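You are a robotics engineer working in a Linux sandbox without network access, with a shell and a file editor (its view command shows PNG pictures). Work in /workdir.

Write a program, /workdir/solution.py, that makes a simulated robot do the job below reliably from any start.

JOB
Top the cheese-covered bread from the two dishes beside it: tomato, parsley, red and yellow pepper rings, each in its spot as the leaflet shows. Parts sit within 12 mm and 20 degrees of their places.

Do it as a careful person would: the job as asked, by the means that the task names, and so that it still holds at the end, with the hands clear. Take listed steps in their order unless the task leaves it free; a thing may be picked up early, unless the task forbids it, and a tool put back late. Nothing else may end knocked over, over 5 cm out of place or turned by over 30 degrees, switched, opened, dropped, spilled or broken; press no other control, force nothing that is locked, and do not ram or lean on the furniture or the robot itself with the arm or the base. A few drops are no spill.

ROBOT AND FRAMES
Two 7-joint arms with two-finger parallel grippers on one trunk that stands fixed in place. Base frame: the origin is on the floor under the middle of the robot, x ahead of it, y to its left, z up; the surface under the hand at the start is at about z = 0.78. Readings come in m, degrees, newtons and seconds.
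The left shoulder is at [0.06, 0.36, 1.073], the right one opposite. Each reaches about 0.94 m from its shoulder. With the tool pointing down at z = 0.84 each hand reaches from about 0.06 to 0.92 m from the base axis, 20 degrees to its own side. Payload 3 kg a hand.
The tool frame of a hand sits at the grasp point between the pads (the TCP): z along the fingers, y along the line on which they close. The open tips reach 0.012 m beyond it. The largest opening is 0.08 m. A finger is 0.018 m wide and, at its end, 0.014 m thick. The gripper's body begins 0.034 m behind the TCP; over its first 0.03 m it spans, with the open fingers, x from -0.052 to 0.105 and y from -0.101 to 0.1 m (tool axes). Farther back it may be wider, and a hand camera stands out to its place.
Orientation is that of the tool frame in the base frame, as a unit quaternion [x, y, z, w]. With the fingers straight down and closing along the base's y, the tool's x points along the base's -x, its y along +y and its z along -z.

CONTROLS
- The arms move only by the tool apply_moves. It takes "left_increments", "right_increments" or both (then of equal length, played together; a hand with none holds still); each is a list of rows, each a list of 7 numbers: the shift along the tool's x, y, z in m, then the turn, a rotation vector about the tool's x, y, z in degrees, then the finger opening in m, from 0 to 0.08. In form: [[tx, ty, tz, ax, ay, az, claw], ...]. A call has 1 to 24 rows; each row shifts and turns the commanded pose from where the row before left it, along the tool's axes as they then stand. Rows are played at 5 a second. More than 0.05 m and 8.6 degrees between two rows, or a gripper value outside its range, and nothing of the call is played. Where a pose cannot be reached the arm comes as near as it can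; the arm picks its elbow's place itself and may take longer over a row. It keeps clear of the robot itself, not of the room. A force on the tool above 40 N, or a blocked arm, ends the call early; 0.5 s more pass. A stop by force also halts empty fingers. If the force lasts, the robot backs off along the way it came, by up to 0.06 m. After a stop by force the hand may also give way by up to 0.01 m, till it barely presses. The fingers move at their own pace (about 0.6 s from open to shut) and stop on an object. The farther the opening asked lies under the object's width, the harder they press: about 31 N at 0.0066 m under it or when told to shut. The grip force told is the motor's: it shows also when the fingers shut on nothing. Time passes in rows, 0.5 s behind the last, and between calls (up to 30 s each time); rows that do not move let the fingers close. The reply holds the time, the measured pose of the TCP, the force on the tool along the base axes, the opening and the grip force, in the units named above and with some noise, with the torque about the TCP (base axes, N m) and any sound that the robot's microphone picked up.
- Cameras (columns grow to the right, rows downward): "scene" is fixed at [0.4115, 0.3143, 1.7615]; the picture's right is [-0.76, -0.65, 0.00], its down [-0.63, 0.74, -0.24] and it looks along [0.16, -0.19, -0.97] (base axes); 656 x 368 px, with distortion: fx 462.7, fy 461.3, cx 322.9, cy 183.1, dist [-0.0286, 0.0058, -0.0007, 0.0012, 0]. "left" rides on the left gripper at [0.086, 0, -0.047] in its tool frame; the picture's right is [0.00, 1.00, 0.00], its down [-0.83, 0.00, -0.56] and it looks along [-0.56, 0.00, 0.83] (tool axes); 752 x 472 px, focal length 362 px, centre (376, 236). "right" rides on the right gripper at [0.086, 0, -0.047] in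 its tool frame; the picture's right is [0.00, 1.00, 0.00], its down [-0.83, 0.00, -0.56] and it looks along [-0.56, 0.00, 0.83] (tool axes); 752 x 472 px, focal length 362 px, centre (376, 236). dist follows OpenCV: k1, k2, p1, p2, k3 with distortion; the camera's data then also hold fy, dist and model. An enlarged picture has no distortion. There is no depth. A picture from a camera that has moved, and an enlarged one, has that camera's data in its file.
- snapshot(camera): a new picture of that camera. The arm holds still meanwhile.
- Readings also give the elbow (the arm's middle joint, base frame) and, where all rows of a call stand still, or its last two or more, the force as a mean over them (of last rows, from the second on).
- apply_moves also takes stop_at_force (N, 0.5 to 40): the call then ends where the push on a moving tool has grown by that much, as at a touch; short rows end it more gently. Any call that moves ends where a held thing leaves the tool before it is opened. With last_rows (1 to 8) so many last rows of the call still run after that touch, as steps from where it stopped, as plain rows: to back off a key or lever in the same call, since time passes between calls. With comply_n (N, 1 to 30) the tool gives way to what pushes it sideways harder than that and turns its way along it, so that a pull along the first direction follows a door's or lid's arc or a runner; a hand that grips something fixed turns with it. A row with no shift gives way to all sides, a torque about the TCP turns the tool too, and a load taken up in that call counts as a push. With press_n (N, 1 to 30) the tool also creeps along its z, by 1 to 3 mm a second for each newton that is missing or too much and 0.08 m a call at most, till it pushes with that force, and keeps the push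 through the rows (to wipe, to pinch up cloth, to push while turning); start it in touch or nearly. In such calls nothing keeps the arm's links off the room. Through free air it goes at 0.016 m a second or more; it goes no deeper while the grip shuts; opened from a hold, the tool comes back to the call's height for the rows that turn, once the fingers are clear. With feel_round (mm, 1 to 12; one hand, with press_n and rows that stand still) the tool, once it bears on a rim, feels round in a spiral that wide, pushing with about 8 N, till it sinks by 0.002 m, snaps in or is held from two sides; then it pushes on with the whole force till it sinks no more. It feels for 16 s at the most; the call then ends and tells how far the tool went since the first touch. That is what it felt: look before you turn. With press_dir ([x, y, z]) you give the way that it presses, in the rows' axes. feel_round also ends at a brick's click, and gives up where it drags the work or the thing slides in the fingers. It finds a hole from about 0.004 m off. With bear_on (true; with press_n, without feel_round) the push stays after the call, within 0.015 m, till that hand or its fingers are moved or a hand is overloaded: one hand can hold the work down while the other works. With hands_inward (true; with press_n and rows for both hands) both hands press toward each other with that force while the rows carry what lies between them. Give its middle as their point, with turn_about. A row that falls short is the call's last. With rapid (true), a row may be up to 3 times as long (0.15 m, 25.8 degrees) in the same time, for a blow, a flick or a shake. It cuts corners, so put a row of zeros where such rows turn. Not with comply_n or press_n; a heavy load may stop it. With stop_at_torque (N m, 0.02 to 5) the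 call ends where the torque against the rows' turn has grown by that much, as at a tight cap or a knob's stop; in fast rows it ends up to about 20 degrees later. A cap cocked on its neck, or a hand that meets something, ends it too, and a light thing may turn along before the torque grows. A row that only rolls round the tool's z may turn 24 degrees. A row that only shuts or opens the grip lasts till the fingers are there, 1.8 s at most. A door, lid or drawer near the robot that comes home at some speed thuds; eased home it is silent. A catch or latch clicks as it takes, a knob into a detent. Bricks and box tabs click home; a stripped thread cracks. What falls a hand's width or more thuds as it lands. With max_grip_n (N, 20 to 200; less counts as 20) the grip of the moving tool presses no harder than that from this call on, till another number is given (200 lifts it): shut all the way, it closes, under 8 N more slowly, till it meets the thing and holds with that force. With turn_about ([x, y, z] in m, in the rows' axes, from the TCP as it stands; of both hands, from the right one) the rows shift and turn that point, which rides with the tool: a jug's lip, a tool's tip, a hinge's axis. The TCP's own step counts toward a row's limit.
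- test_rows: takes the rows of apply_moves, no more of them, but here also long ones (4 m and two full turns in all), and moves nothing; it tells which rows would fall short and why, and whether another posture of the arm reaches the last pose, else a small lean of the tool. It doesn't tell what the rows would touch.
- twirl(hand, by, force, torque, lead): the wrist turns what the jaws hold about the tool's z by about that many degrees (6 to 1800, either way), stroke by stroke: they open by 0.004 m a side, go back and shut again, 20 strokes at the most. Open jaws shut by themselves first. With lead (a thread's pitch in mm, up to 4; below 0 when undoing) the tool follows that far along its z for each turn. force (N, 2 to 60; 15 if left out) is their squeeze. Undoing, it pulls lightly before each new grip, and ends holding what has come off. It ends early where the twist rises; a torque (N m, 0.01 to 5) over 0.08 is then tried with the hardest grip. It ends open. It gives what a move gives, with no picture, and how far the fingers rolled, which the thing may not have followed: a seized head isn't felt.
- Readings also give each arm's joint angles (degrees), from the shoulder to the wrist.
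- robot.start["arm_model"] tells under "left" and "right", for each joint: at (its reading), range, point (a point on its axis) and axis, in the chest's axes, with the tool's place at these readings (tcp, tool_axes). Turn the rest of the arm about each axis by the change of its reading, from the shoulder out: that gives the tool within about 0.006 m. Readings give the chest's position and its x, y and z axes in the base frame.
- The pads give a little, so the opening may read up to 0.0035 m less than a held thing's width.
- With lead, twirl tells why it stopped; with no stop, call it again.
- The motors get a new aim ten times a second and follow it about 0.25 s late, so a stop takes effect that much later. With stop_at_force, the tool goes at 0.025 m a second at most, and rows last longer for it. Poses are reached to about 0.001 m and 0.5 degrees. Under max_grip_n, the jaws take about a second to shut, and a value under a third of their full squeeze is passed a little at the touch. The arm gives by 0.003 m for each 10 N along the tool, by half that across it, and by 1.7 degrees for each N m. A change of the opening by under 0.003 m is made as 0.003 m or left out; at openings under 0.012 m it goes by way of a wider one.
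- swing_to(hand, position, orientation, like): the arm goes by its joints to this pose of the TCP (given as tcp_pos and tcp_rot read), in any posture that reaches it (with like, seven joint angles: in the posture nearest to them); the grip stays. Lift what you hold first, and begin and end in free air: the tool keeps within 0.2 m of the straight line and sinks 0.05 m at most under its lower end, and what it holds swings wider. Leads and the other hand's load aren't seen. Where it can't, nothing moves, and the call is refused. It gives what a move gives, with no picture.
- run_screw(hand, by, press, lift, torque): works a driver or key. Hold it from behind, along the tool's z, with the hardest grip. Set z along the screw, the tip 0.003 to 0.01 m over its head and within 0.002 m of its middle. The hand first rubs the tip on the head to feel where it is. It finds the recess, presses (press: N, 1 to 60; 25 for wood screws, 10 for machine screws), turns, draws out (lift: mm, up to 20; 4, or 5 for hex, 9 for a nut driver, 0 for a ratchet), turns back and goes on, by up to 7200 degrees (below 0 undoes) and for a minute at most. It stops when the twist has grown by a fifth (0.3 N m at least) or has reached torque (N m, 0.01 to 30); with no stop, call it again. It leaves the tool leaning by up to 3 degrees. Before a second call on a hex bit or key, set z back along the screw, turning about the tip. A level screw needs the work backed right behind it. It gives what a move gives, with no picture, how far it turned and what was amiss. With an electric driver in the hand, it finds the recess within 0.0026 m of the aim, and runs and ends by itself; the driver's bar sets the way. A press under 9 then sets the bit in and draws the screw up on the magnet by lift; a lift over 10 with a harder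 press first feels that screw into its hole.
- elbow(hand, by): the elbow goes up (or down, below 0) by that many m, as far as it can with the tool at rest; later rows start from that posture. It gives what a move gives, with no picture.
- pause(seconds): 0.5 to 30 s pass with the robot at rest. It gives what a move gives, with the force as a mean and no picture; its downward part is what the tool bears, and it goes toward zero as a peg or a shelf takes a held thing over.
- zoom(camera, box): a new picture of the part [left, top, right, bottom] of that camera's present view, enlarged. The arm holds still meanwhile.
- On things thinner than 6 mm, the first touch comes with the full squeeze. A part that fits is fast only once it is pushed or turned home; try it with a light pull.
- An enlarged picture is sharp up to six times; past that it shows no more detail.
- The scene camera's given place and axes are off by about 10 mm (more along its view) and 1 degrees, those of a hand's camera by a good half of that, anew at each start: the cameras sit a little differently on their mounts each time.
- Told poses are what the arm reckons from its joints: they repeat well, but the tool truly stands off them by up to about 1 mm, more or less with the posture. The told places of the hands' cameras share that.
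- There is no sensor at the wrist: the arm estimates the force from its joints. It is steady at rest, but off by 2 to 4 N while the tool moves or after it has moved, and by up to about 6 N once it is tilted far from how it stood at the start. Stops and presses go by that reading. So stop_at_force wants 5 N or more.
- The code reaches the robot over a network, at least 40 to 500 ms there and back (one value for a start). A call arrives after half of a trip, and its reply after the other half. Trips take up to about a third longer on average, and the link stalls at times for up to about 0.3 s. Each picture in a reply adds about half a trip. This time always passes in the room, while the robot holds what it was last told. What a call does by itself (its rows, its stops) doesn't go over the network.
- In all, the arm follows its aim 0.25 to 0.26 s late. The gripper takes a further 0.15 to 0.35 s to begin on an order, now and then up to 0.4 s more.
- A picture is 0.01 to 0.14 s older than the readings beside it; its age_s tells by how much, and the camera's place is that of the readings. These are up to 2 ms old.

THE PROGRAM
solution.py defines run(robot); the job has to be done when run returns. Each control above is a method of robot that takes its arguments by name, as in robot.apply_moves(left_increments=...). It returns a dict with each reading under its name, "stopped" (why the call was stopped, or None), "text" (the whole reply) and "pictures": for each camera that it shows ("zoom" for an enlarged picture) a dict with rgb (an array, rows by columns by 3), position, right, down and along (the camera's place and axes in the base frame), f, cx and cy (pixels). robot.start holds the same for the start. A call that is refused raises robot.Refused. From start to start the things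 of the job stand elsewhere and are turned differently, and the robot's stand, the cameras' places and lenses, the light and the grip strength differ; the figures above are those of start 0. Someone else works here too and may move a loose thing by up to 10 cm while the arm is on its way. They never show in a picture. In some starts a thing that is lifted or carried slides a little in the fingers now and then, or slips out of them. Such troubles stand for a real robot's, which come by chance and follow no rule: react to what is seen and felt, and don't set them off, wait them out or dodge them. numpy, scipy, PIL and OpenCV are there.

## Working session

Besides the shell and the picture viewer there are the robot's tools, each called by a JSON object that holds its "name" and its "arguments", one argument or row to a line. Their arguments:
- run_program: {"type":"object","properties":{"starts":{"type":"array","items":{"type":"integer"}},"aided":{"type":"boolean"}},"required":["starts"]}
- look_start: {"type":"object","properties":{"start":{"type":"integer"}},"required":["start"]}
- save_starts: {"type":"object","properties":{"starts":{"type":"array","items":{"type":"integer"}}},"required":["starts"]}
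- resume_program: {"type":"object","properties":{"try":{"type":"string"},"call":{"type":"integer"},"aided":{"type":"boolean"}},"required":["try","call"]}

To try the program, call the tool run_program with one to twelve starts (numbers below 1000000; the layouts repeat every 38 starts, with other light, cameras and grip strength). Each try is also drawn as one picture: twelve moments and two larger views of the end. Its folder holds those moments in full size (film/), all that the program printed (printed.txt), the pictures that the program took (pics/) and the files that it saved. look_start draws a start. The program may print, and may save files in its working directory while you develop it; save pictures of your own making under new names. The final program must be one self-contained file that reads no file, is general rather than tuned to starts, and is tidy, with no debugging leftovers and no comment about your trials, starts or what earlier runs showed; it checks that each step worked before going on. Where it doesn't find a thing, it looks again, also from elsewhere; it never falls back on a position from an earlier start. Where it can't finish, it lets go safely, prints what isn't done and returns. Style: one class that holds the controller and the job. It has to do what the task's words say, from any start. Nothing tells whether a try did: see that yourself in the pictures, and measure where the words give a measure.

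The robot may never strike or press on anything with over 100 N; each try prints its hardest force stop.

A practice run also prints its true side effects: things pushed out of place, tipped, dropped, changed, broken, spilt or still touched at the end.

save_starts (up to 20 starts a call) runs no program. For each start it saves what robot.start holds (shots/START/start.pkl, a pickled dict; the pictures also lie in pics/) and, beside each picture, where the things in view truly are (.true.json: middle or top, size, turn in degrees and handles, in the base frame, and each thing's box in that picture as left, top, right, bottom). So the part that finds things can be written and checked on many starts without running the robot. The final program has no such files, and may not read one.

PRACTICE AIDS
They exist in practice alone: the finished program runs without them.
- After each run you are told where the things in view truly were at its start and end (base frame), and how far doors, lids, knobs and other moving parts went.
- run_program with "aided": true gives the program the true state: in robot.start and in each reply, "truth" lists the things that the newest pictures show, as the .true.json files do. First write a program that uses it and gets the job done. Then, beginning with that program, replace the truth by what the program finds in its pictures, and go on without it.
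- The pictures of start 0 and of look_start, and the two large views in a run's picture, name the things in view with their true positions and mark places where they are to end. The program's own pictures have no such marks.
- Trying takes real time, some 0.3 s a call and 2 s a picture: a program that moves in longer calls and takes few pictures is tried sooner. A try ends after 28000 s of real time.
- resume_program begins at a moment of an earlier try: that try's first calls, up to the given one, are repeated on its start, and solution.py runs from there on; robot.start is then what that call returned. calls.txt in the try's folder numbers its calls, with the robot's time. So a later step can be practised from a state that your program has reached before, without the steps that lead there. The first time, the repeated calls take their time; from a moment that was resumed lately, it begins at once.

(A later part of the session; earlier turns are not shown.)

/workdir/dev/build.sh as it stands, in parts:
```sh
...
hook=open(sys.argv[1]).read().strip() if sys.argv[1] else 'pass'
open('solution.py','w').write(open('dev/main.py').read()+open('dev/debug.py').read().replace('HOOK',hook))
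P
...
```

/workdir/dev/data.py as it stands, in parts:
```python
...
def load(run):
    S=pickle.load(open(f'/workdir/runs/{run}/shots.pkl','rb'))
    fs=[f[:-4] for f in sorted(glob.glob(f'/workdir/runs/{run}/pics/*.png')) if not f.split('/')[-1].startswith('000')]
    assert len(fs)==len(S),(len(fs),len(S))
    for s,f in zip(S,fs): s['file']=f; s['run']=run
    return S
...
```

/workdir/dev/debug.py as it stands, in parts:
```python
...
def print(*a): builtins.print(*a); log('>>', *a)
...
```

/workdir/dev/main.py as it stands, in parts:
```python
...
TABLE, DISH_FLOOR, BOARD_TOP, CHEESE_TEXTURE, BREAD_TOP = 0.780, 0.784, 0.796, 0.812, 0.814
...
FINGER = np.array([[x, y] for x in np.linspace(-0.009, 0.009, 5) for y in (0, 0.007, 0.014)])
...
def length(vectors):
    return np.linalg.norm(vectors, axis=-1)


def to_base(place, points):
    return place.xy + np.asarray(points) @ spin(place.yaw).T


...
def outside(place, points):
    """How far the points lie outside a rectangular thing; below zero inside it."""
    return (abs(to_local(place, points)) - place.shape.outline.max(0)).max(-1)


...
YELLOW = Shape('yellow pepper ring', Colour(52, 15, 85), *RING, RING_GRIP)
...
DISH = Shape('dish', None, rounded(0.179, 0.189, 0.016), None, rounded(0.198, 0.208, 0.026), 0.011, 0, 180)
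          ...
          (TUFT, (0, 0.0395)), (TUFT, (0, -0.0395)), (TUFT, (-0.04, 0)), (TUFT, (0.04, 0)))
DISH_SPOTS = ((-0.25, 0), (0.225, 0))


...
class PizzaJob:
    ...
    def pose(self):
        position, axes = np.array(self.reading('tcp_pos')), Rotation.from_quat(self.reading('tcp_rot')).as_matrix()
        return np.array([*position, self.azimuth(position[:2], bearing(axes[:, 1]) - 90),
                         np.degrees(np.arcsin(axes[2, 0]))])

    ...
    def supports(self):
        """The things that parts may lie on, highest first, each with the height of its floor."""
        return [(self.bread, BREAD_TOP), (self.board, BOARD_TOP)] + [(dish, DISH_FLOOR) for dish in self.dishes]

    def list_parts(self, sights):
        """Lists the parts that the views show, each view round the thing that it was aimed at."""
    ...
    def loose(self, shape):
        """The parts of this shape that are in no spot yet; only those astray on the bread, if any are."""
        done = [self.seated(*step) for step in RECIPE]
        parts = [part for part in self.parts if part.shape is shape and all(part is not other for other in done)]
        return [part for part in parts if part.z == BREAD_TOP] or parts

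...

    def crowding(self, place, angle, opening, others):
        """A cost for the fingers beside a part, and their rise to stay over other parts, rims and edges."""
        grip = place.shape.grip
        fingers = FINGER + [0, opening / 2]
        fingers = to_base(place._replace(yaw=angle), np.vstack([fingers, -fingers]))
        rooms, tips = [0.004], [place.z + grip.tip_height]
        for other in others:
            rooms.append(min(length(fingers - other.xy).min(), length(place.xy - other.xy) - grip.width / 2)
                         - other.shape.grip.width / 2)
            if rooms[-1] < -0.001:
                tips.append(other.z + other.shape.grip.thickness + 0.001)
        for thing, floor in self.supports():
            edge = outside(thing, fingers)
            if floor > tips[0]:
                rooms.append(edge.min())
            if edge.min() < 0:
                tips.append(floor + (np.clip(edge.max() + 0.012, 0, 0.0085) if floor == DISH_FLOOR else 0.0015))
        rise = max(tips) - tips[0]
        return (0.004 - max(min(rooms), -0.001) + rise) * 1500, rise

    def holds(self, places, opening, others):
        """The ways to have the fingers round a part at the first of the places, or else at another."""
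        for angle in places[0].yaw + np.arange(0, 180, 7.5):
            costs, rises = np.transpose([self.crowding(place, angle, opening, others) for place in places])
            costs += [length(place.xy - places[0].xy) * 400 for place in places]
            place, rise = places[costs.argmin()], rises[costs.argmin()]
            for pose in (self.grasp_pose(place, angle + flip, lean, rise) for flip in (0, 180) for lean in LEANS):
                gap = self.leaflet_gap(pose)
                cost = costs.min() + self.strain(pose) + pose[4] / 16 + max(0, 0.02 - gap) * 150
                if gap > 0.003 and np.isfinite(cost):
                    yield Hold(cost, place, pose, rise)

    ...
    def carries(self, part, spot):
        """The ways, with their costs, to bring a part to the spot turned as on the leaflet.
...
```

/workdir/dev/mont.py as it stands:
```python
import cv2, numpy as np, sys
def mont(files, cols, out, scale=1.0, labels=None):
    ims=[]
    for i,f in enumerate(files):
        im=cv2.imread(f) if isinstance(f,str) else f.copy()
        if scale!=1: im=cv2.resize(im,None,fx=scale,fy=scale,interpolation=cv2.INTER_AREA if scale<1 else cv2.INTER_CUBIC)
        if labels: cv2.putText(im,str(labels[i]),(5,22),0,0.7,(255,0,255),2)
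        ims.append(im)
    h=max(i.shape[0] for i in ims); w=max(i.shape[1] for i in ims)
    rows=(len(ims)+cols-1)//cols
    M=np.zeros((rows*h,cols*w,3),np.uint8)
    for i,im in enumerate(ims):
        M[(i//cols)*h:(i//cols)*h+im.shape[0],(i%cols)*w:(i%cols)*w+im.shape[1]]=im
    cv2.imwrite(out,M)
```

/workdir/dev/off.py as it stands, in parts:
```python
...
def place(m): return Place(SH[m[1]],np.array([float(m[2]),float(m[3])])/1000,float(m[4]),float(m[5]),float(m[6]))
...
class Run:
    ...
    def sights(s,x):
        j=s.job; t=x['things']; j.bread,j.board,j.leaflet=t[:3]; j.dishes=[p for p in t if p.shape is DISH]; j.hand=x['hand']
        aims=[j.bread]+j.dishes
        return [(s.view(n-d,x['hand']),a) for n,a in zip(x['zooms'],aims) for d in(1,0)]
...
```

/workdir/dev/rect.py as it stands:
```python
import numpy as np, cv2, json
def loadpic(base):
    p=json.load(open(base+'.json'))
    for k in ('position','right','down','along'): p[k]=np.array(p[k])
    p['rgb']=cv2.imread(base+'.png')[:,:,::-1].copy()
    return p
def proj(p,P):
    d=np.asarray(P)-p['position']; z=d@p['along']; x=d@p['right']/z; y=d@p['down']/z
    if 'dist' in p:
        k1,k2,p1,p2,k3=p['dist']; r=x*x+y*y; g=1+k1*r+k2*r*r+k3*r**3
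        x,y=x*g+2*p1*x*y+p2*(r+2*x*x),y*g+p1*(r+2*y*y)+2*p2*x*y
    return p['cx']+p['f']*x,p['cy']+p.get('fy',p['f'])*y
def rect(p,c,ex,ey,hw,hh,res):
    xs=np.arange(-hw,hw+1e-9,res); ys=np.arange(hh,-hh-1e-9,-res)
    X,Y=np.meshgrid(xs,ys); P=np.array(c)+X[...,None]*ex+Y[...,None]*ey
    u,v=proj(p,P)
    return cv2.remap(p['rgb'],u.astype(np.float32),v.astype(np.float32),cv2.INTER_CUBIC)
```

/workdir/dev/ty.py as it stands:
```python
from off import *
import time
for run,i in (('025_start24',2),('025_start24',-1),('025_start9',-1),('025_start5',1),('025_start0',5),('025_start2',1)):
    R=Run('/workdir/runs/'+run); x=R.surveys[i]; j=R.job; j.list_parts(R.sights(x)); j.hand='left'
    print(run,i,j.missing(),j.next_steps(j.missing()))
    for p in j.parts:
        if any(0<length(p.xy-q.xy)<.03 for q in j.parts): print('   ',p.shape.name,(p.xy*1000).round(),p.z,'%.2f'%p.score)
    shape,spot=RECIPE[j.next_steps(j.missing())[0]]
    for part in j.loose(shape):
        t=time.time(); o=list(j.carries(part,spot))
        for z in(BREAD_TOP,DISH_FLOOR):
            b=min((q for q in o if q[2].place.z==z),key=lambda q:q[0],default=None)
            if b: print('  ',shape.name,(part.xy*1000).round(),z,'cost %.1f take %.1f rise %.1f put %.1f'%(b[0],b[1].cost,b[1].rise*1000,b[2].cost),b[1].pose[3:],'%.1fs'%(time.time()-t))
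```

```bash
cd /workdir && cat runs/028_start61/log.txt | cut -c1-220 | head -150; ls shots/23; python - <<'P'
import json,glob
for f in glob.glob('/workdir/shots/23/pics/*scene*.true.json'):
    for t in json.load(open(f)) if isinstance(json.load(open(f)),list) else json.load(open(f)).get('things',[]): print(t)
P
```

```text
survey call 6 t 9.1 left
   view 11 [  0.575  -0.098   1.096 -41.219   0.469]
   view 14 [  0.591  -0.104   1.029 -41.689  -0.082]
   view 17 [   0.618   -0.15     0.955 -105.997   10.09 ]
   view 20 [ 0.654 -0.125  0.905 14.173 10.152]
   view 23 [  0.591  -0.104   1.028 -41.326  -0.174]
  mount [-5.934 -2.518  5.364] [-0.592 -0.096 -0.473]
   view 26 [  0.567  -0.082   1.099 -41.327  -0.04 ]
   view 30 [  0.76    0.052   1.028 -23.654   0.136]
   view 34 [  0.437  -0.259   1.03  -58.822   0.   ]
     bread [ 620.4 -139.6] y224 z0.796 s0.77 [0. 0.] 0
     board [ 620.4 -139.6] y45 z0.780 s0.58 [0. 0.] 1
     leafle [ 616.  -332.1] y228 z0.780 s0.76 [136.9 135.4] 4
     dish [808.2  22.1] y66 z0.780 s0.72 [-247.4   14.2] 22
     dish [ 448.5 -307.9] y45 z0.780 s0.81 [240.5   1.7] 1
     parsle [ 459.6 -244.5] y275 z0.784 s0.85 [188.5 -36.2] 51
     red pe [797.9  84.4] y8 z0.784 s0.86 [-283.3  -37.8] 24
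     green  [754.7 -10.6] y80 z0.784 s0.86 [-186.2    0.5] -24
     yellow [774.6  40.3] y84 z0.784 s0.83 [-235.9  -22.4] -20
     parsle [ 381.5 -318.9] y217 z0.784 s0.83 [296.4 -37. ] -7
     red pe [839.5   9.6] y16 z0.784 s0.86 [-261.3   44.9] 32
     tomato [ 474.2 -330.3] y-33 z0.784 s0.85 [237.6  35.7] -17
     parsle [ 514.1 -296.9] y183 z0.784 s0.85 [185.7  39.3] -41
     parsle [ 437.3 -368.4] y113 z0.784 s0.87 [290.6  37.4] -111
     green  [863.5  54.7] y28 z0.784 s0.85 [-309.9   29.1] 44
     yellow [818.8 -38.4] y92 z0.784 s0.84 [-213.    65.1] -12
   STALE bread [-0.029  0.048] 1.2778936649477295
tomato slice (0, 0) call 35 t 45.0
   take 2.6 rise 0.0  [   0.472   -0.329    0.8   -205.389   12.   ] put 0.8 [  0.593  -0.094   0.83  -67.222  12.   ] shift [0. 0.] tests 11 | was tomato [ 474.2 -330.3] y-33 z0.784 s0.85
     saw 39 tomato [ 474.6 -330.7] y-33 z0.784 s0.86 diff [ 0.4 -0.4] 0
     down [ 0.1 -0.3 -0.6] [0.0, -0.5, 0.6]
     ask 28.36 gap 28.7 F 1.7
     saw 45 tomato [593.3 -92.4] y-17 z0.837 s0.79 diff [ 0.8 -0.4] -2
     load F 0.8 [0. 0. 1.]
     down [-0.2 -0.2 -0.5] [0.2, -0.2, 1.4]
     ask 34.00 gap 33.6 F 0.1
>> Looking again: the bread is not where it was
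survey call 51 t 80.2 left
   view 55 [  0.576  -0.086   1.086 -20.127   9.81 ]
   view 58 [  0.549  -0.11    1.098 -21.563   0.225]
   view 62 [ 0.765  0.025  1.03  -4.357 -0.238]
   view 66 [  0.415  -0.28    1.029 -39.878   0.186]
     bread [ 620.5 -139.2] y225 z0.796 s0.75 [0. 0.] 0
     board [ 620.5 -139.2] y45 z0.780 s0.58 [0. 0.] 0
     leafle [ 616.1 -331.7] y228 z0.780 s0.76 [139.2 133. ] 3
     dish [810.2  22.1] y66 z0.780 s0.70 [-248.2   20.1] 21
     dish [ 448.5 -307.9] y45 z0.780 s0.76 [240.9  -2.3] 0
     green  [754.7 -10.3] y80 z0.784 s0.86 [-186.1    3.7] -25
     yellow [774.6  40.3] y80 z0.784 s0.84 [-235.9  -18. ] -25
     parsle [ 381.3 -318.3] y217 z0.784 s0.82 [295.8 -42.5] -8
     red pe [797.6  84.8] y8 z0.784 s0.87 [-283.6  -33.2] 23
     parsle [ 459.5 -244.8] y274 z0.784 s0.83 [188.5 -39.2] 49
     tomato [ 473.4 -330.6] y-34 z0.784 s0.86 [239.4  31.3] -19
     red pe [839.5   9.8] y16 z0.784 s0.86 [-260.2   49.5] 31
     parsle [ 514.2 -296.4] y185 z0.784 s0.87 [186.3  36. ] -40
     parsle [ 437.5 -368.3] y114 z0.784 s0.85 [291.4  32.6] -111
     yellow [818.6 -38.5] y92 z0.784 s0.84 [-211.3   68.8] -13
     green  [863.6  54.7] y28 z0.784 s0.84 [-309.    34.7] 43
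tomato slice (0, 0) call 67 t 100.2
   take 2.5 rise 0.0  [   0.469   -0.33     0.8   -183.718   20.   ] put 2.5 [   0.616   -0.14     0.83  -165.      20.   ] shift [0. 0.] tests 16 | was tomato [ 473.4 -330.6] y-34 z0.784 s0.86
     saw 70 tomato [ 473.4 -331. ] y-32 z0.784 s0.86 diff [ 0.  -0.4] 1
     down [-0.1  0.4  0.3] [0.1, 0.3, 1.8]
     ask 28.36 gap 28.7 F 1.7
     saw 76 tomato [ 621.2 -138.6] y-14 z0.838 s0.81 diff [ 1.6 -0.8] 1
     load F 1.7 [0. 0. 1.]
     down [-0.3 -0.2  0. ] [0.3, 0.2, 1.0]
     ask 34.00 gap 33.6 F 0.0
     saw 81 tomato [ 620.5 -140. ] y-15 z0.814 s0.86 diff [ 0.  -0.8] 0
red pepper ring (-0.033, 0.033) call 81 t 125.6
   take 2.0 rise 0.0  [   0.796    0.083    0.8   -134.5     12.   ] put 1.9 [   0.665   -0.14     0.83  -157.5     12.   ] shift [-0. -0.] tests 17 | was red pe [797.6  84.8] y8 z0.784 s0.87
     saw 84 red pe [798.8  85.2] y8 z0.784 s0.86 diff [1.2 0.4] 0
     down [ 0.5 -0.1 -0. ] [0.6, 0.8, 2.0]
     ask 30.85 gap 31.1 F 1.1
     saw 90 red pe [ 667.2 -141.5] y108 z0.837 s0.80 diff [-0.8 -1.6] 3
     load F 1.3 [0. 0. 1.]
     down [ 0.1  0.1 -0. ] [0.9, 0.0, 1.5]
     ask 35.00 gap 35.3 F 0.1
     saw 95 red pe [ 666.8 -140.4] y104 z0.814 s0.83 diff [-0.4 -1.2] -1
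   STALE dish [-0.053  0.036] 6.3062421002189915
red pepper ring (0.033, -0.033) call 95 t 145.6
   take 2.6 rise 0.0  [ 0.787  0.049  0.798 14.806  0.   ] put 0.0 [  0.574  -0.139   0.828 -22.5     0.   ] shift [0. 0.] tests 18 | was red pe [787.4  48.7] y22 z0.784 s0.86
     saw 99 red pe [767.4  28.7] y8 z0.784 s0.00 diff [-20. -20.] -14
>> Looking again: the red pepper ring is not where it was
survey call 99 t 153.3 left
   view 102 [  0.584  -0.072   1.099 -61.75   -0.354]
   view 106 [  0.725   0.088   1.029 -43.326   0.149]
   view 109 [  0.778   0.053   1.029 -44.411   0.212]
   view 113 [  0.441  -0.266   1.028 -79.773   0.147]
     bread [ 620.5 -139.9] y226 z0.796 s0.66 [0. 0.] 0
     board [ 620.5 -139.9] y45 z0.780 s0.60 [0. 0.] 0
     leafle [ 614.8 -335.1] y228 z0.780 s0.76 [143.2 132.7] 2
     dish [808.9  23.7] y66 z0.780 s0.71 [-248.7   19.7] 20
     dish [ 448.5 -307.9] y45 z0.780 s0.83 [240.4  -4.9] 0
     parsle [ 459.6 -244.5] y275 z0.784 s0.87 [187.3 -41.5] 50
     yellow [774.8  40.1] y80 z0.784 s0.85 [-236.5  -16.1] -26
     tomato [ 620.3 -140.4] y-16 z0.814 s0.86 [0.5 0.2] -2
     green  [754.9 -10.5] y80 z0.784 s0.85 [-186.5    5.1] -26
     parsle [ 381.5 -318.5] y217 z0.784 s0.85 [294.9 -45.4] -8
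     red pe [839.7   9.4] y16 z0.784 s0.86 [-260.1   51.7] 30
     green  [863.8  54.5] y32 z0.784 s0.85 [-309.2   37.2] 46
     parsle [ 437.3 -368.4] y112 z0.784 s0.88 [291.4  29.4] -114
     red pe [ 667.5 -140.4] y108 z0.814 s0.83 [-32.6  33.8] 2
     parsle [ 513.8 -296.5] y182 z0.784 s0.83 [186.5  33.6] -44
     yellow [818.4 -38.8] y92 z0.784 s0.85 [-210.8   70.3] -14
red pepper ring (0.033, -0.033) call 114 t 169.8
   take 5.5 rise 0.0  [   0.834    0.009    0.801 -171.5     26.   ] put 3.6 [   0.568   -0.138    0.831 -202.      26.   ] shift [ 0. -0.] tests 23 | was red pe [839.7   9.4] y16 z0.784 s0.86
     saw 117 red pe [839.3   9. ] y16 z0.784 s0.86 diff [-0.4 -0.4] 0
     down [ 0.3 -0.3 -0.3] [-0.8, 0.2, 0.6]
     ask 31.17 gap 31.8 F 2.0
     saw 123 red pe [ 573.2 -139. ] y108 z0.837 s0.74 diff [0.4 0. ] 2
     load F 1.1 [0. 0. 1.]
     down [ 0.7 -0.4 -0.1] [0.3, -0.8, 2.3]
     ask 35.00 gap 34.7 F 0.0
     saw 128 red pe [ 574.7 -140.7] y108 z0.814 s0.78 diff [ 0.8 -0.4] 2
   STALE part [-0.005  0.   ]
yellow pepper ring (0.033, 0.033) call 128 t 195.0
   take 1.1 rise 0.0  [  0.77    0.04    0.798 -85.      0.   ] put 1.3 [  0.621  -0.187   0.828 -59.5     0.   ] shift [0. 0.] tests 24 | was yellow [769.6  40.4] y80 z0.784 s0.85
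     saw 131 yellow [774.4  40.8] y84 z0.784 s0.85 diff [4.8 0.4] 4
     down [0.1 0.1 0.3] [0.7, 0.1, 1.2]
     ask 31.06 gap 31.5 F 1.5
     saw 137 yellow [ 619.3 -184.4] y112 z0.837 s0.83 diff [0.  2.4] 6
     load F 1.4 [0. 0. 1.]
     down [ 0.6  0.5 -0.2] [0.8, 0.2, 1.5]
     ask 35.00 gap 35.3 F 0.0
     saw 143 yellow [ 621.7 -185.8] y104 z0.814 s0.86 diff [0.8 0.8] -2
yellow pepper ring (-0.033, -0.033) call 143 t 217.9
      no: short: row 1 (row 1: the arm is stretched; short by 0.012 m and 8.0 degrees; another posture of the arm reaches the last pose)
   take 16.0 rise 6.5  [   0.81    -0.036    0.807 -223.      20.   ] put 1.3 [  0.62   -0.098   0.837 -89.5    20.   ] shift [ 0. -0.] tests 26 | was yellow [813.3 -38.6] y92 z0.784 s0.85
     saw 148 yellow [817.7 -39. ] y96 z0.784 s0.83 diff [ 4.4 -0.4] 4
     down [-0.3 -1.  -0.4] [-0.5, 0.0, 2.3]
     ask 30.76 gap 30.4 F 0.2
     ask 39.00 gap 38.5 F 0.0
     ask 29.79 gap 29.4 F 0.0
     ask 39.00 gap 38.5 F 0.0
     ask 28.79 gap 28.3 F 0.2
     ask 39.00 gap 38.5 F 0.0
     ask 27.79 gap 27.6 F 0.0
     ask 39.00 gap 38.5 F 0.0
     ask 26.79 gap 26.6 F 0.1
     ask 39.00 gap 38.5 F 0.1
     ask 39.00 gap 38.5 F 0.1
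>> Looking again: the fingers found nothing to hold
survey call 162 t 245.9 left
   view 166 [  0.565  -0.088   1.099 -41.581   0.133]
   view 170 [  0.769   0.041   1.03  -24.238  -0.184]
   view 174 [  0.426  -0.27    1.028 -59.846   0.271]
     bread [ 619.8 -139.2] y224 z0.796 s0.55 [0. 0.] 0
     board [ 619.8 -139.2] y45 z0.780 s0.62 [0. 0.] 1
     leafle [ 616.8 -331.8] y228 z0.780 s0.76 [135.9 136.4] 4
     dish [808.9  21.7] y66 z0.780 s0.78 [-247.8   15.6] 22
pics
start.pkl
{'name': 'red pepper ring', 'centre': [0.798, 0.084, 0.788], 'size': [0.032, 0.032, 0.009], 'yaw': -111.0, 'tilt': 0, 'foot_top_z': [0.784, 0.793], 'box': [200, 172, 214, 186]}
{'name': 'red pepper ring', 'centre': [0.839, 0.01, 0.788], 'size': [0.032, 0.032, 0.009], 'yaw': 135.0, 'tilt': 0, 'foot_top_z': [0.784, 0.793], 'box': [213, 140, 227, 154]}
{'name': 'yellow pepper ring', 'centre': [0.818, -0.037, 0.788], 'size': [0.032, 0.032, 0.009], 'yaw': 91.0, 'tilt': 0, 'foot_top_z': [0.784, 0.793], 'box': [233, 134, 248, 147]}
{'name': 'yellow pepper ring', 'centre': [0.775, 0.04, 0.788], 'size': [0.032, 0.032, 0.009], 'yaw': -40.0, 'tilt': 0, 'foot_top_z': [0.784, 0.793], 'box': [220, 167, 234, 180]}
{'name': 'curly parsley tuft', 'centre': [0.46, -0.245, 0.791], 'size': [0.023, 0.02, 0.014], 'yaw': -85.0, 'tilt': 0, 'foot_top_z': [0.784, 0.798], 'box': [399, 180, 408, 190]}
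{'name': 'curly parsley tuft', 'centre': [0.381, -0.318, 0.791], 'size': [0.023, 0.02, 0.014], 'yaw': -143.0, 'tilt': 0, 'foot_top_z': [0.784, 0.798], 'box': [444, 183, 454, 191]}
{'name': 'curly parsley tuft', 'centre': [0.514, -0.297, 0.791], 'size': [0.023, 0.02, 0.014], 'yaw': -175.0, 'tilt': 0, 'foot_top_z': [0.784, 0.798], 'box': [398, 151, 407, 159]}
{'name': 'curly parsley tuft', 'centre': [0.437, -0.368, 0.791], 'size': [0.023, 0.02, 0.014], 'yaw': 111.0, 'tilt': 0, 'foot_top_z': [0.784, 0.798], 'box': [441, 153, 451, 162]}
{'name': 'cherry tomato slice', 'centre': [0.474, -0.33, 0.788], 'size': [0.031, 0.031, 0.009], 'yaw': -156.0, 'tilt': 0, 'foot_top_z': [0.784, 0.793], 'box': [417, 152, 431, 164]}
{'name': 'square garnish dish', 'centre': [0.448, -0.308, 0.785], 'size': [0.18, 0.19, 0.011], 'yaw': -136.0, 'tilt': 0, 'foot_top_z': [0.78, 0.791], 'box': [388, 133, 464, 211]}
{'name': 'pizza leaflet', 'centre': [0.686, -0.396, 0.913], 'size': [0.42, 0.193, 0.265], 'yaw': -133.0, 'tilt': 0, 'foot_top_z': [0.78, 1.045], 'box': [292, 1, 495, 121]}
{'name': 'cheese-covered bread', 'centre': [0.62, -0.139, 0.805], 'size': [0.117, 0.113, 0.018], 'yaw': -135.0, 'tilt': 0, 'foot_top_z': [0.796, 0.814], 'box': [301, 143, 350, 191]}
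{'name': 'small pizza board', 'centre': [0.62, -0.139, 0.788], 'size': [0.218, 0.188, 0.016], 'yaw': -135.0, 'tilt': 0, 'foot_top_z': [0.78, 0.796], 'box': [278, 130, 372, 208]}
```

```bash
cd /workdir && ls runs/028_start61/pics | head -40; grep -n "yellow pepper ring (-0.033" -A6 runs/028_start61/log.txt | cut -c1-200 | tail -60; grep -n "yellow pepper ring (-0.033" -A8 runs/022_start23/log.txt | cut -c1-200
```

```text
000_left.json
000_left.png
000_right.json
000_right.png
000_scene.json
000_scene.png
008_scene.json
008_scene.png
013_left.json
013_left.png
017_left.json
017_left.png
020_left.json
020_left.png
024_left.json
024_left.png
027_left.json
027_left.png
031_left.json
031_left.png
032_zoom.json
032_zoom.png
036_left.json
036_left.png
037_zoom.json
037_zoom.png
040_left.json
040_left.png
041_zoom.json
041_zoom.png
047_left.json
047_left.png
055_left.json
055_left.png
068_left.json
068_left.png
071_left.json
071_left.png
072_zoom.json
072_zoom.png
126:yellow pepper ring (-0.033, -0.033) call 143 t 217.9
127-      no: short: row 1 (row 1: the arm is stretched; short by 0.012 m and 8.0 degrees; another posture of the arm reaches the last pose)
128-   take 16.0 rise 6.5  [   0.81    -0.036    0.807 -223.      20.   ] put 1.3 [  0.62   -0.098   0.837 -89.5    20.   ] shift [ 0. -0.] tests 26 | was yellow [813.3 -38.6] y92 z0.784 s0.85
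129-     saw 148 yellow [817.7 -39. ] y96 z0.784 s0.83 diff [ 4.4 -0.4] 4
130-     down [-0.3 -1.  -0.4] [-0.5, 0.0, 2.3]
131-     ask 30.76 gap 30.4 F 0.2
132-     ask 39.00 gap 38.5 F 0.0
--
163:yellow pepper ring (-0.033, -0.033) call 175 t 265.2
164-      no: short: row 7, 8, 9, 10 (row 7: the arm is stretched; short by 0.005 m and 8.0 degrees; another posture of the arm reaches the last pose)
165-      no: short: row 9, 10, 11, 12 (row 9: the arm is stretched; short by 0.005 m and 8.0 degrees; another posture of the arm reaches the last pose)
166-      no: short: row 9, 10, 11, 12 (row 9: the arm is stretched; short by 0.005 m and 8.0 degrees; another posture of the arm reaches the last pose)
167-      no: short: row 9, 10, 11, 12 (row 9: the arm is stretched; short by 0.006 m and 8.0 degrees; another posture of the arm reaches the last pose)
168-   take 15.4 rise 5.9  [   0.813   -0.041    0.807 -170.5     26.   ] put 4.6 [   0.617   -0.091    0.837 -158.5     26.   ] shift [-4. -2.] tests 34 | was yellow [818.9 -40.2] y92 z0.784 s0.85
169->> Looking again: the hand did not get where it was sent
--
191:yellow pepper ring (-0.033, -0.033) call 193 t 289.8
192-   take 14.6 rise 6.5  [   0.813   -0.039    0.807 -193.      26.   ] put 4.9 [   0.655   -0.109    0.837 -172.639   26.   ] shift [-4. -2.] tests 38 | was yellow [818.9 -39.9] y92 z0.784 s0.85
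193-     saw 197 yellow [818.1 -40.7] y92 z0.784 s0.84 diff [-0.8 -0.8] 0
194-     down [-0.3 -0.3  0.8] [-1.2, -0.8, 1.3]
195-     ask 31.17 gap 31.1 F 0.0
196-     ask 39.00 gap 38.8 F 0.1
197-     ask 30.09 gap 30.1 F 0.1
--
234:yellow pepper ring (-0.033, -0.033) call 244 t 365.1
235-   take 4.0 rise 0.0  [  0.815  -0.043   0.8   219.5    20.   ] put 1.8 [  0.618  -0.089   0.83  112.5    20.   ] shift [ 0. -0.] tests 49 | was yellow [818.4 -40. ] y92 z0.784 s0.85
236-     saw 248 yellow [818.4 -40.4] y92 z0.784 s0.86 diff [ 0.  -0.4] 0
237-     down [-0.3  0.  -0.7] [-1.4, 1.2, -0.3]
238-     ask 31.14 gap 31.8 F 1.3
239-     saw 255 yellow [619.5 -93.7] y108 z0.838 s0.80 diff [ 1.2 -1.2] 3
240-     load F 0.9 [0. 0. 1.]
70:yellow pepper ring (-0.033, -0.033) call 95 t 158.4
71-      no: short: row 1, 2, 8, 9, 10 (row 1: the arm is stretched; short by 0.022 m and 14.0 degrees; another posture of the arm reaches the last pose)
72-      no: short: row 10, 11, 12 (row 10: the arm is stretched; short by 0.063 m and 82.0 degrees; another posture of the arm reaches the last pose)
73-      no: short: row 10, 11, 12 (row 10: the arm is stretched; short by 0.063 m and 82.0 degrees; another posture of the arm reaches the last pose)
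74-      no: short: row 10, 11, 12 (row 10: the arm is stretched; short by 0.063 m and 82.0 degrees; another posture of the arm reaches the last pose)
75-      no: short: row 1, 2, 3 (row 1: the arm is stretched; short by 0.031 m and 15.0 degrees; another posture of the arm reaches the last pose)
76-   take 10.5 [   0.813   -0.039    0.801 -170.5     26.   ] put 5.0 [   0.614   -0.089    0.831 -157.      26.   ] shift [-4. -4.] tests 21 | was yellow [819.2 -38.1] y92 z0.784 s0.84
77-     saw 104 yellow [818.4 -38.1] y96 z0.784 s0.76 diff [-0.8  0. ] 4
78-     down [0.7 0.1 0.6] [3.4, 0.0, 0.6]
```

```bash
cd /workdir && python - <<'P'
from PIL import Image
a=Image.open('runs/028_start61/pics/037_zoom.png'); b=Image.open('runs/028_start61/pics/041_zoom.png')
m=Image.new('RGB',(a.width+b.width,a.height)); m.paste(a,(0,0)); m.paste(b,(a.width,0)); m.save('dev/a.png'); print(m.size)
P
sed -n 160,200p runs/028_start61/log.txt | cut -c1-200
```

```text
(1504, 472)
     green  [863.4  54.4] y28 z0.784 s0.85 [-309.7   29.9] 44
     red pe [ 667.1 -140.3] y112 z0.814 s0.84 [-33.2  33.6] 8
     yellow [ 623.3 -186.5] y100 z0.814 s0.82 [30.4 36.5] -4
yellow pepper ring (-0.033, -0.033) call 175 t 265.2
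      no: short: row 7, 8, 9, 10 (row 7: the arm is stretched; short by 0.005 m and 8.0 degrees; another posture of the arm reaches the last pose)
      no: short: row 9, 10, 11, 12 (row 9: the arm is stretched; short by 0.005 m and 8.0 degrees; another posture of the arm reaches the last pose)
      no: short: row 9, 10, 11, 12 (row 9: the arm is stretched; short by 0.005 m and 8.0 degrees; another posture of the arm reaches the last pose)
      no: short: row 9, 10, 11, 12 (row 9: the arm is stretched; short by 0.006 m and 8.0 degrees; another posture of the arm reaches the last pose)
   take 15.4 rise 5.9  [   0.813   -0.041    0.807 -170.5     26.   ] put 4.6 [   0.617   -0.091    0.837 -158.5     26.   ] shift [-4. -2.] tests 34 | was yellow [818.9 -40.2] y92 z0.784 s0.85
>> Looking again: the hand did not get where it was sent
survey call 181 t 273.9 left
   view 184 [  0.55   -0.11    1.099 -21.789  -0.493]
   view 188 [ 0.764  0.026  1.028 -4.472  0.242]
   view 192 [  0.414  -0.281   1.03  -39.77    0.039]
     bread [ 619.8 -138.5] y225 z0.796 s0.53 [0. 0.] 0
     board [ 619.8 -138.5] y45 z0.780 s0.62 [0. 0.] 0
     leafle [ 616.1 -331.1] y228 z0.780 s0.76 [138.8 133.5] 3
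     dish [808.9  23.7] y66 z0.780 s0.80 [-248.4   19. ] 21
     dish [ 446.5 -307.9] y45 z0.780 s0.78 [242.3  -2.8] 0
     green  [754.8  -9.9] y80 z0.784 s0.86 [-186.4    4.5] -25
     parsle [ 381.3 -318.3] y216 z0.784 s0.83 [295.7 -41.5] -9
     tomato [ 619.6 -139.4] y-16 z0.814 s0.86 [0.7 0.5] -1
     red pe [ 574.9 -140.3] y108 z0.814 s0.82 [ 33.  -30.5] 3
     parsle [ 459.1 -244.3] y274 z0.784 s0.82 [188.4 -38.9] 49
     parsle [ 513.6 -296.3] y186 z0.784 s0.87 [186.7  36.5] -39
     parsle [ 437.1 -368.2] y114 z0.784 s0.85 [291.6  33.2] -111
     yellow [818.9 -39.9] y92 z0.784 s0.85 [-210.5   71.1] -13
     yellow [ 623.  -186.1] y104 z0.814 s0.83 [31.4 35.9] -1
     green  [863.2  54.7] y28 z0.784 s0.84 [-308.7   35.5] 43
     red pe [ 666.8 -139.8] y108 z0.814 s0.82 [-32.3  34.1] 3
   STALE bread [ 0.046 -0.021] 7.360635503843401
yellow pepper ring (-0.033, -0.033) call 193 t 289.8
   take 14.6 rise 6.5  [   0.813   -0.039    0.807 -193.      26.   ] put 4.9 [   0.655   -0.109    0.837 -172.639   26.   ] shift [-4. -2.] tests 38 | was yellow [818.9 -39.9] y92 z0.784 s0.85
     saw 197 yellow [818.1 -40.7] y92 z0.784 s0.84 diff [-0.8 -0.8] 0
     down [-0.3 -0.3  0.8] [-1.2, -0.8, 1.3]
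     ask 31.17 gap 31.1 F 0.0
     ask 39.00 gap 38.8 F 0.1
     ask 30.09 gap 30.1 F 0.1
     ask 39.00 gap 38.8 F 0.1
     ask 29.09 gap 29.0 F 0.0
     ask 39.00 gap 38.8 F 0.1
```

View /workdir/dev/a.png

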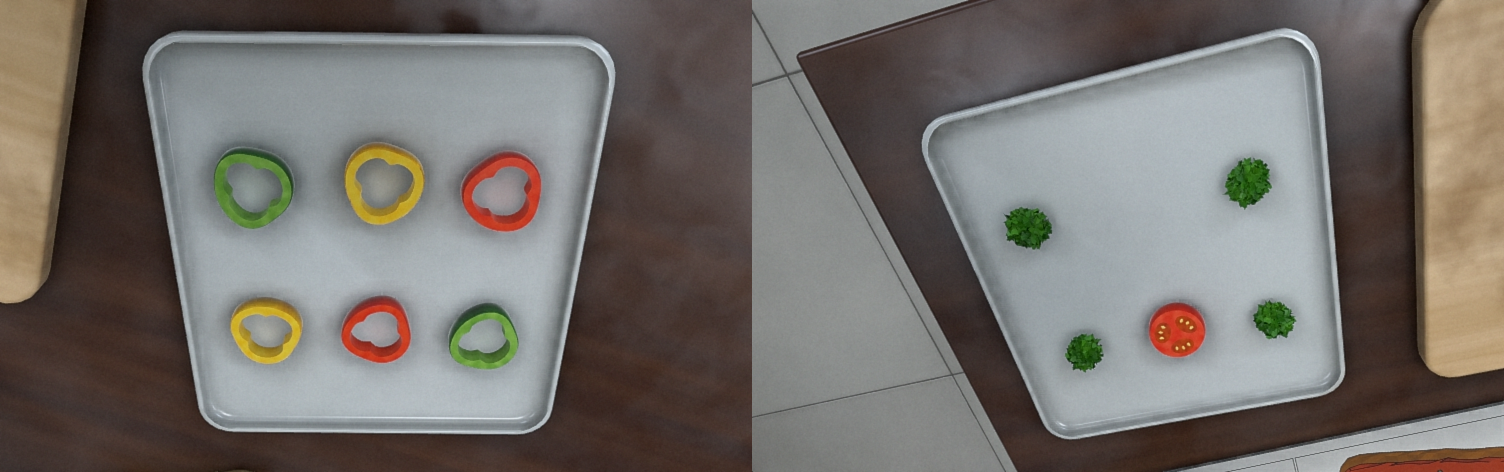

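```bash
cd /workdir && cp dev/main.py dev/main_v3.py && python - <<'P'
s=open('dev/main.py').read()
a=s.index('    def crowding(self'); b=s.index('    def holds(self')
new='''    def crowding(self, place, angle, opening, others):
        """A cost for the fingers beside a part, and their rise to stay over other parts, rims and edges."""
        grip = place.shape.grip
        fingers = FINGER + [0, opening / 2]
        fingers = to_base(place._replace(yaw=angle), np.vstack([fingers, -fingers]))
        obstacles = [(min(length(fingers - other.xy).min(), length(place.xy - other.xy) - grip.width / 2)
                      - other.shape.grip.width / 2, other.z + other.shape.grip.thickness) for other in others]
        for thing, floor in self.supports():
            edge = outside(thing, fingers)
            if thing.shape is DISH:
                obstacles.append((max(edge.min(), -DISH_WALL - edge.max()), TABLE + DISH.height))
            else:
                obstacles.append((edge.min(), floor))
        tips = place.z + grip.tip_height
        room = min([0.004] + [room for room, top in obstacles if top > tips])
        rise = max([0] + [top + 0.0015 - tips for room, top in obstacles if room < -0.001])
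        return (0.004 - max(room, -0.001) + rise) * 1500, rise

'''
s=s[:a]+new+s[b:]
s=s.replace("DISH_SPOTS = ((-0.25, 0), (0.225, 0))\n","DISH_SPOTS, DISH_WALL = ((-0.25, 0), (0.225, 0)), 0.004\n")
open('dev/main.py','w').write(s)
P
cat > dev/tw.py <<'P'
from off import *
for run,i in (('028_start61',3),('028_start61',4),('028_start61',5),('022_start23',0)):
    R=Run('/workdir/runs/'+run); x=R.surveys[i]; j=R.job; j.list_parts(R.sights(x)); j.hand='left'
    for part in j.loose(YELLOW):
        o=sorted(j.carries(part,(-.033,-.033)),key=lambda q:q[0]); seen=set()
        print(run,i,(part.xy*1000).round())
        for b in o:
            k=round(b[1].pose[3])
            if k in seen: continue
            seen.add(k); print('   cost %.1f take %.1f rise %.1f put %.1f'%(b[0],b[1].cost,b[1].rise*1000,b[2].cost),b[1].pose[3:].round(),b[2].pose[3:].round())
            if len(seen)>5: break
P
cd dev && python tw.py; python ty.py
```

```text
028_start61 3 [819. -40.]
   cost 17.6 take 12.9 rise 0.0 put 4.6 [-171.   26.] [-158.   26.]
   cost 26.9 take 24.2 rise 6.5 put 1.2 [-223.   20.] [-91.  20.]
   cost 27.0 take 22.2 rise 6.5 put 2.1 [-208.   26.] [44. 26.]
   cost 27.1 take 22.1 rise 6.5 put 2.2 [-200.   26.] [52. 26.]
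   cost 27.1 take 22.4 rise 6.5 put 1.9 [-215.   26.] [37. 26.]
   cost 27.3 take 23.8 rise 6.5 put 2.0 [-216.   20.] [-83.  20.]
028_start61 4 [819. -40.]
   cost 26.9 take 24.2 rise 6.5 put 1.2 [-223.   20.] [-90.  20.]
   cost 27.1 take 22.1 rise 6.5 put 2.1 [-208.   26.] [45. 26.]
   cost 27.1 take 22.1 rise 6.5 put 2.2 [-200.   26.] [52. 26.]
   cost 27.1 take 22.4 rise 6.5 put 1.9 [-216.   26.] [38. 26.]
   cost 27.3 take 22.1 rise 6.5 put 5.0 [-193.   26.] [-180.   26.]
   cost 27.4 take 22.4 rise 6.5 put 4.9 [-186.   26.] [-172.   26.]
028_start61 5 [819. -40.]
   cost 16.0 take 11.0 rise 0.0 put 2.2 [-200.   26.] [52. 26.]
   cost 16.0 take 11.1 rise 0.0 put 2.1 [-208.   26.] [45. 26.]
   cost 16.5 take 11.8 rise 0.0 put 4.6 [-171.   26.] [-158.   26.]
   cost 16.7 take 14.0 rise 0.0 put 1.2 [-223.   20.] [-90.  20.]
   cost 16.7 take 11.7 rise 0.0 put 4.8 [-178.   26.] [-165.   26.]
   cost 17.0 take 12.2 rise 0.0 put 1.9 [-216.   26.] [37. 26.]
022_start23 0 [776.  40.]
   cost 2.0 take 1.7 rise 0.0 put 0.0 [-78.   0.] [-51.   0.]
   cost 2.0 take 1.7 rise 0.0 put 0.0 [-70.   0.] [-44.   0.]
   cost 2.0 take 1.7 rise 0.0 put 0.0 [-63.   0.] [-36.   0.]
   cost 2.0 take 1.7 rise 0.0 put 0.0 [-85.   0.] [-59.   0.]
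   cost 2.1 take 1.8 rise 0.0 put 0.0 [-93.   0.] [-66.   0.]
   cost 2.2 take 1.7 rise 0.0 put 0.2 [5. 0.] [31.  0.]
022_start23 0 [819. -38.]
   cost 14.7 take 11.8 rise 0.0 put 2.8 [-171.   26.] [-156.   26.]
   cost 15.0 take 11.5 rise 0.0 put 3.4 [-200.   26.] [-186.   26.]
   cost 15.4 take 12.3 rise 0.0 put 2.9 [-178.   26.] [-164.   26.]
   cost 15.4 take 11.7 rise 0.0 put 3.5 [-208.   26.] [-194.   26.]
   cost 25.4 take 22.1 rise 6.5 put 3.2 [-193.   26.] [-179.   26.]
   cost 25.5 take 22.3 rise 6.5 put 3.1 [-186.   26.] [-172.   26.]
025_start24 2 [2, 3, 4, 5, 6, 7, 8] [2, 3, 4, 5, 6, 7, 8]
    red pepper ring [451. 496.] 0.784 0.68
    yellow pepper ring [468. 495.] 0.784 0.65
   red pepper ring [451. 496.] 0.814 cost 20.3 take 20.2 rise 8.5 put 0.0 [36.  0.] 0.2s
   red pepper ring [451. 496.] 0.784 cost 32.3 take 20.2 rise 8.5 put 0.0 [36.  0.] 0.2s
025_start24 -1 [2, 4, 7, 8] [7]
    parsley tuft [433. 301.] 0.814 0.84
    red pepper ring [451. 496.] 0.784 0.68
    yellow pepper ring [468. 495.] 0.784 0.67
    tomato slice [437. 290.] 0.814 0.54
   parsley tuft [433. 301.] 0.814 cost 18.1 take 18.0 rise 7.0 put 0.0 [-41.   0.] 0.2s
   parsley tuft [433. 301.] 0.784 cost 30.1 take 18.0 rise 7.0 put 0.0 [-41.   0.] 0.2s
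025_start9 -1 [7, 8] [7, 8]
   parsley tuft [390. 322.] 0.814 cost 21.7 take 18.6 rise 7.0 put 3.1 [-3.  0.] 0.2s
   parsley tuft [390. 322.] 0.784 cost 33.7 take 18.6 rise 7.0 put 0.0 [-18.   0.] 0.2s
025_start5 1 [0, 1, 2, 3, 4, 5, 6, 7, 8] [0, 1, 2, 3, 4, 5, 6, 7, 8]
   tomato slice [499. -34.] 0.814 cost 17.5 take 17.2 rise 6.5 put 0.0 [13.95973351  0.        ] 0.2s
   tomato slice [499. -34.] 0.784 cost 29.5 take 17.2 rise 6.5 put 0.0 [6.45973351 0.        ] 0.2s
025_start0 5 [8] [8]
   parsley tuft [427.  10.] 0.814 cost 37.8 take 28.5 rise 14.0 put 9.3 [-46.   0.] 0.2s
   parsley tuft [427.  10.] 0.784 cost 22.0 take 0.5 rise 0.0 put 0.1 [-128.5    0. ] 0.2s
025_start2 1 [0, 1, 2, 3, 4, 5, 6, 7, 8] [0, 1, 2, 3, 4, 5, 6, 7, 8]
   tomato slice [ 512. -207.] 0.814 cost 1.0 take 0.6 rise 0.0 put 0.4 [40.38396912  0.        ] 0.2s
   tomato slice [ 512. -207.] 0.784 cost 12.7 take 0.4 rise 0.0 put 0.2 [-132.11603088    0.        ] 0.2s
```

```bash
cd /workdir && python - <<'P'
import re,glob,collections,numpy as np
D=collections.defaultdict(list)
for f in sorted(glob.glob('runs/0[12]*_start*/log.txt')):
    n=int(f.split('/')[1][:3])
    if n<19: continue
    cur=None;first=False
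    for l in open(f):
        m=re.match(r'(tomato|red|yellow|parsley).* call',l)
        if m: cur=m[1]; first=True
        m=re.match(r'\s+ask ([\d.]+) gap ([\d.]+) F ([-\d.]+)',l)
        if m and first and cur:
            first=False; D[cur].append((float(m[1]),float(m[2]),float(m[3]),f.split('/')[1]))
for k,v in D.items():
    a=np.array([x[:3] for x in v]); print(k,len(a))
    lo=np.floor(a[:,0].min()*4)/4
    for b in np.arange(lo,min(a[:,0].max(),lo+2),.25):
        s=a[(a[:,0]>=b)&(a[:,0]<b+.25)]
        if len(s): print('   ask %.2f n %3d gap-ask %.2f F min %.1f p10 %.1f med %.1f p90 %.1f max %.1f'%(b,len(s),np.median(s[:,1]-s[:,0]),s[:,2].min(),*np.percentile(s[:,2],[10,50,90]),s[:,2].max()))
P
```

```text
tomato 84
   ask 27.75 n   4 gap-ask -0.09 F min 1.3 p10 1.4 med 1.6 p90 9.4 max 12.8
   ask 28.00 n  11 gap-ask 0.28 F min 0.8 p10 1.0 med 1.4 p90 2.2 max 2.2
   ask 28.25 n  60 gap-ask 0.14 F min 0.4 p10 1.0 med 1.2 p90 1.7 max 2.5
   ask 28.50 n   2 gap-ask 0.28 F min 1.0 p10 1.0 med 1.1 p90 1.3 max 1.3
   ask 28.75 n   1 gap-ask 0.21 F min 1.0 p10 1.0 med 1.0 p90 1.0 max 1.0
red 141
   ask 30.50 n  55 gap-ask 0.48 F min 0.0 p10 1.6 med 2.2 p90 2.8 max 3.6
   ask 30.75 n  23 gap-ask 0.41 F min 0.0 p10 1.1 med 1.9 p90 2.4 max 2.9
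   ask 31.00 n  21 gap-ask 0.14 F min 0.0 p10 1.0 med 1.5 p90 2.1 max 2.4
   ask 31.25 n  38 gap-ask 0.24 F min 0.2 p10 0.9 med 1.6 p90 2.1 max 2.4
yellow 132
   ask 30.50 n  42 gap-ask 0.43 F min 1.2 p10 1.6 med 2.1 p90 2.7 max 3.3
   ask 30.75 n  25 gap-ask 0.31 F min 0.2 p10 1.3 med 2.0 p90 2.8 max 3.2
   ask 31.00 n  26 gap-ask 0.20 F min 0.0 p10 1.2 med 1.7 p90 2.2 max 3.0
   ask 31.25 n  38 gap-ask 0.16 F min 0.7 p10 0.9 med 1.4 p90 1.9 max 2.3
parsley 296
   ask 20.25 n  71 gap-ask 0.41 F min 0.0 p10 0.5 med 2.1 p90 5.4 max 7.9
   ask 20.50 n  52 gap-ask 0.18 F min 0.0 p10 0.1 med 1.6 p90 5.2 max 5.8
   ask 20.75 n  73 gap-ask 0.28 F min 0.0 p10 0.0 med 1.9 p90 5.2 max 6.2
   ask 21.00 n  84 gap-ask 0.21 F min 0.0 p10 0.0 med 1.2 p90 4.2 max 4.8
   ask 21.25 n   9 gap-ask 0.74 F min 0.0 p10 0.1 med 3.2 p90 3.7 max 4.2
```

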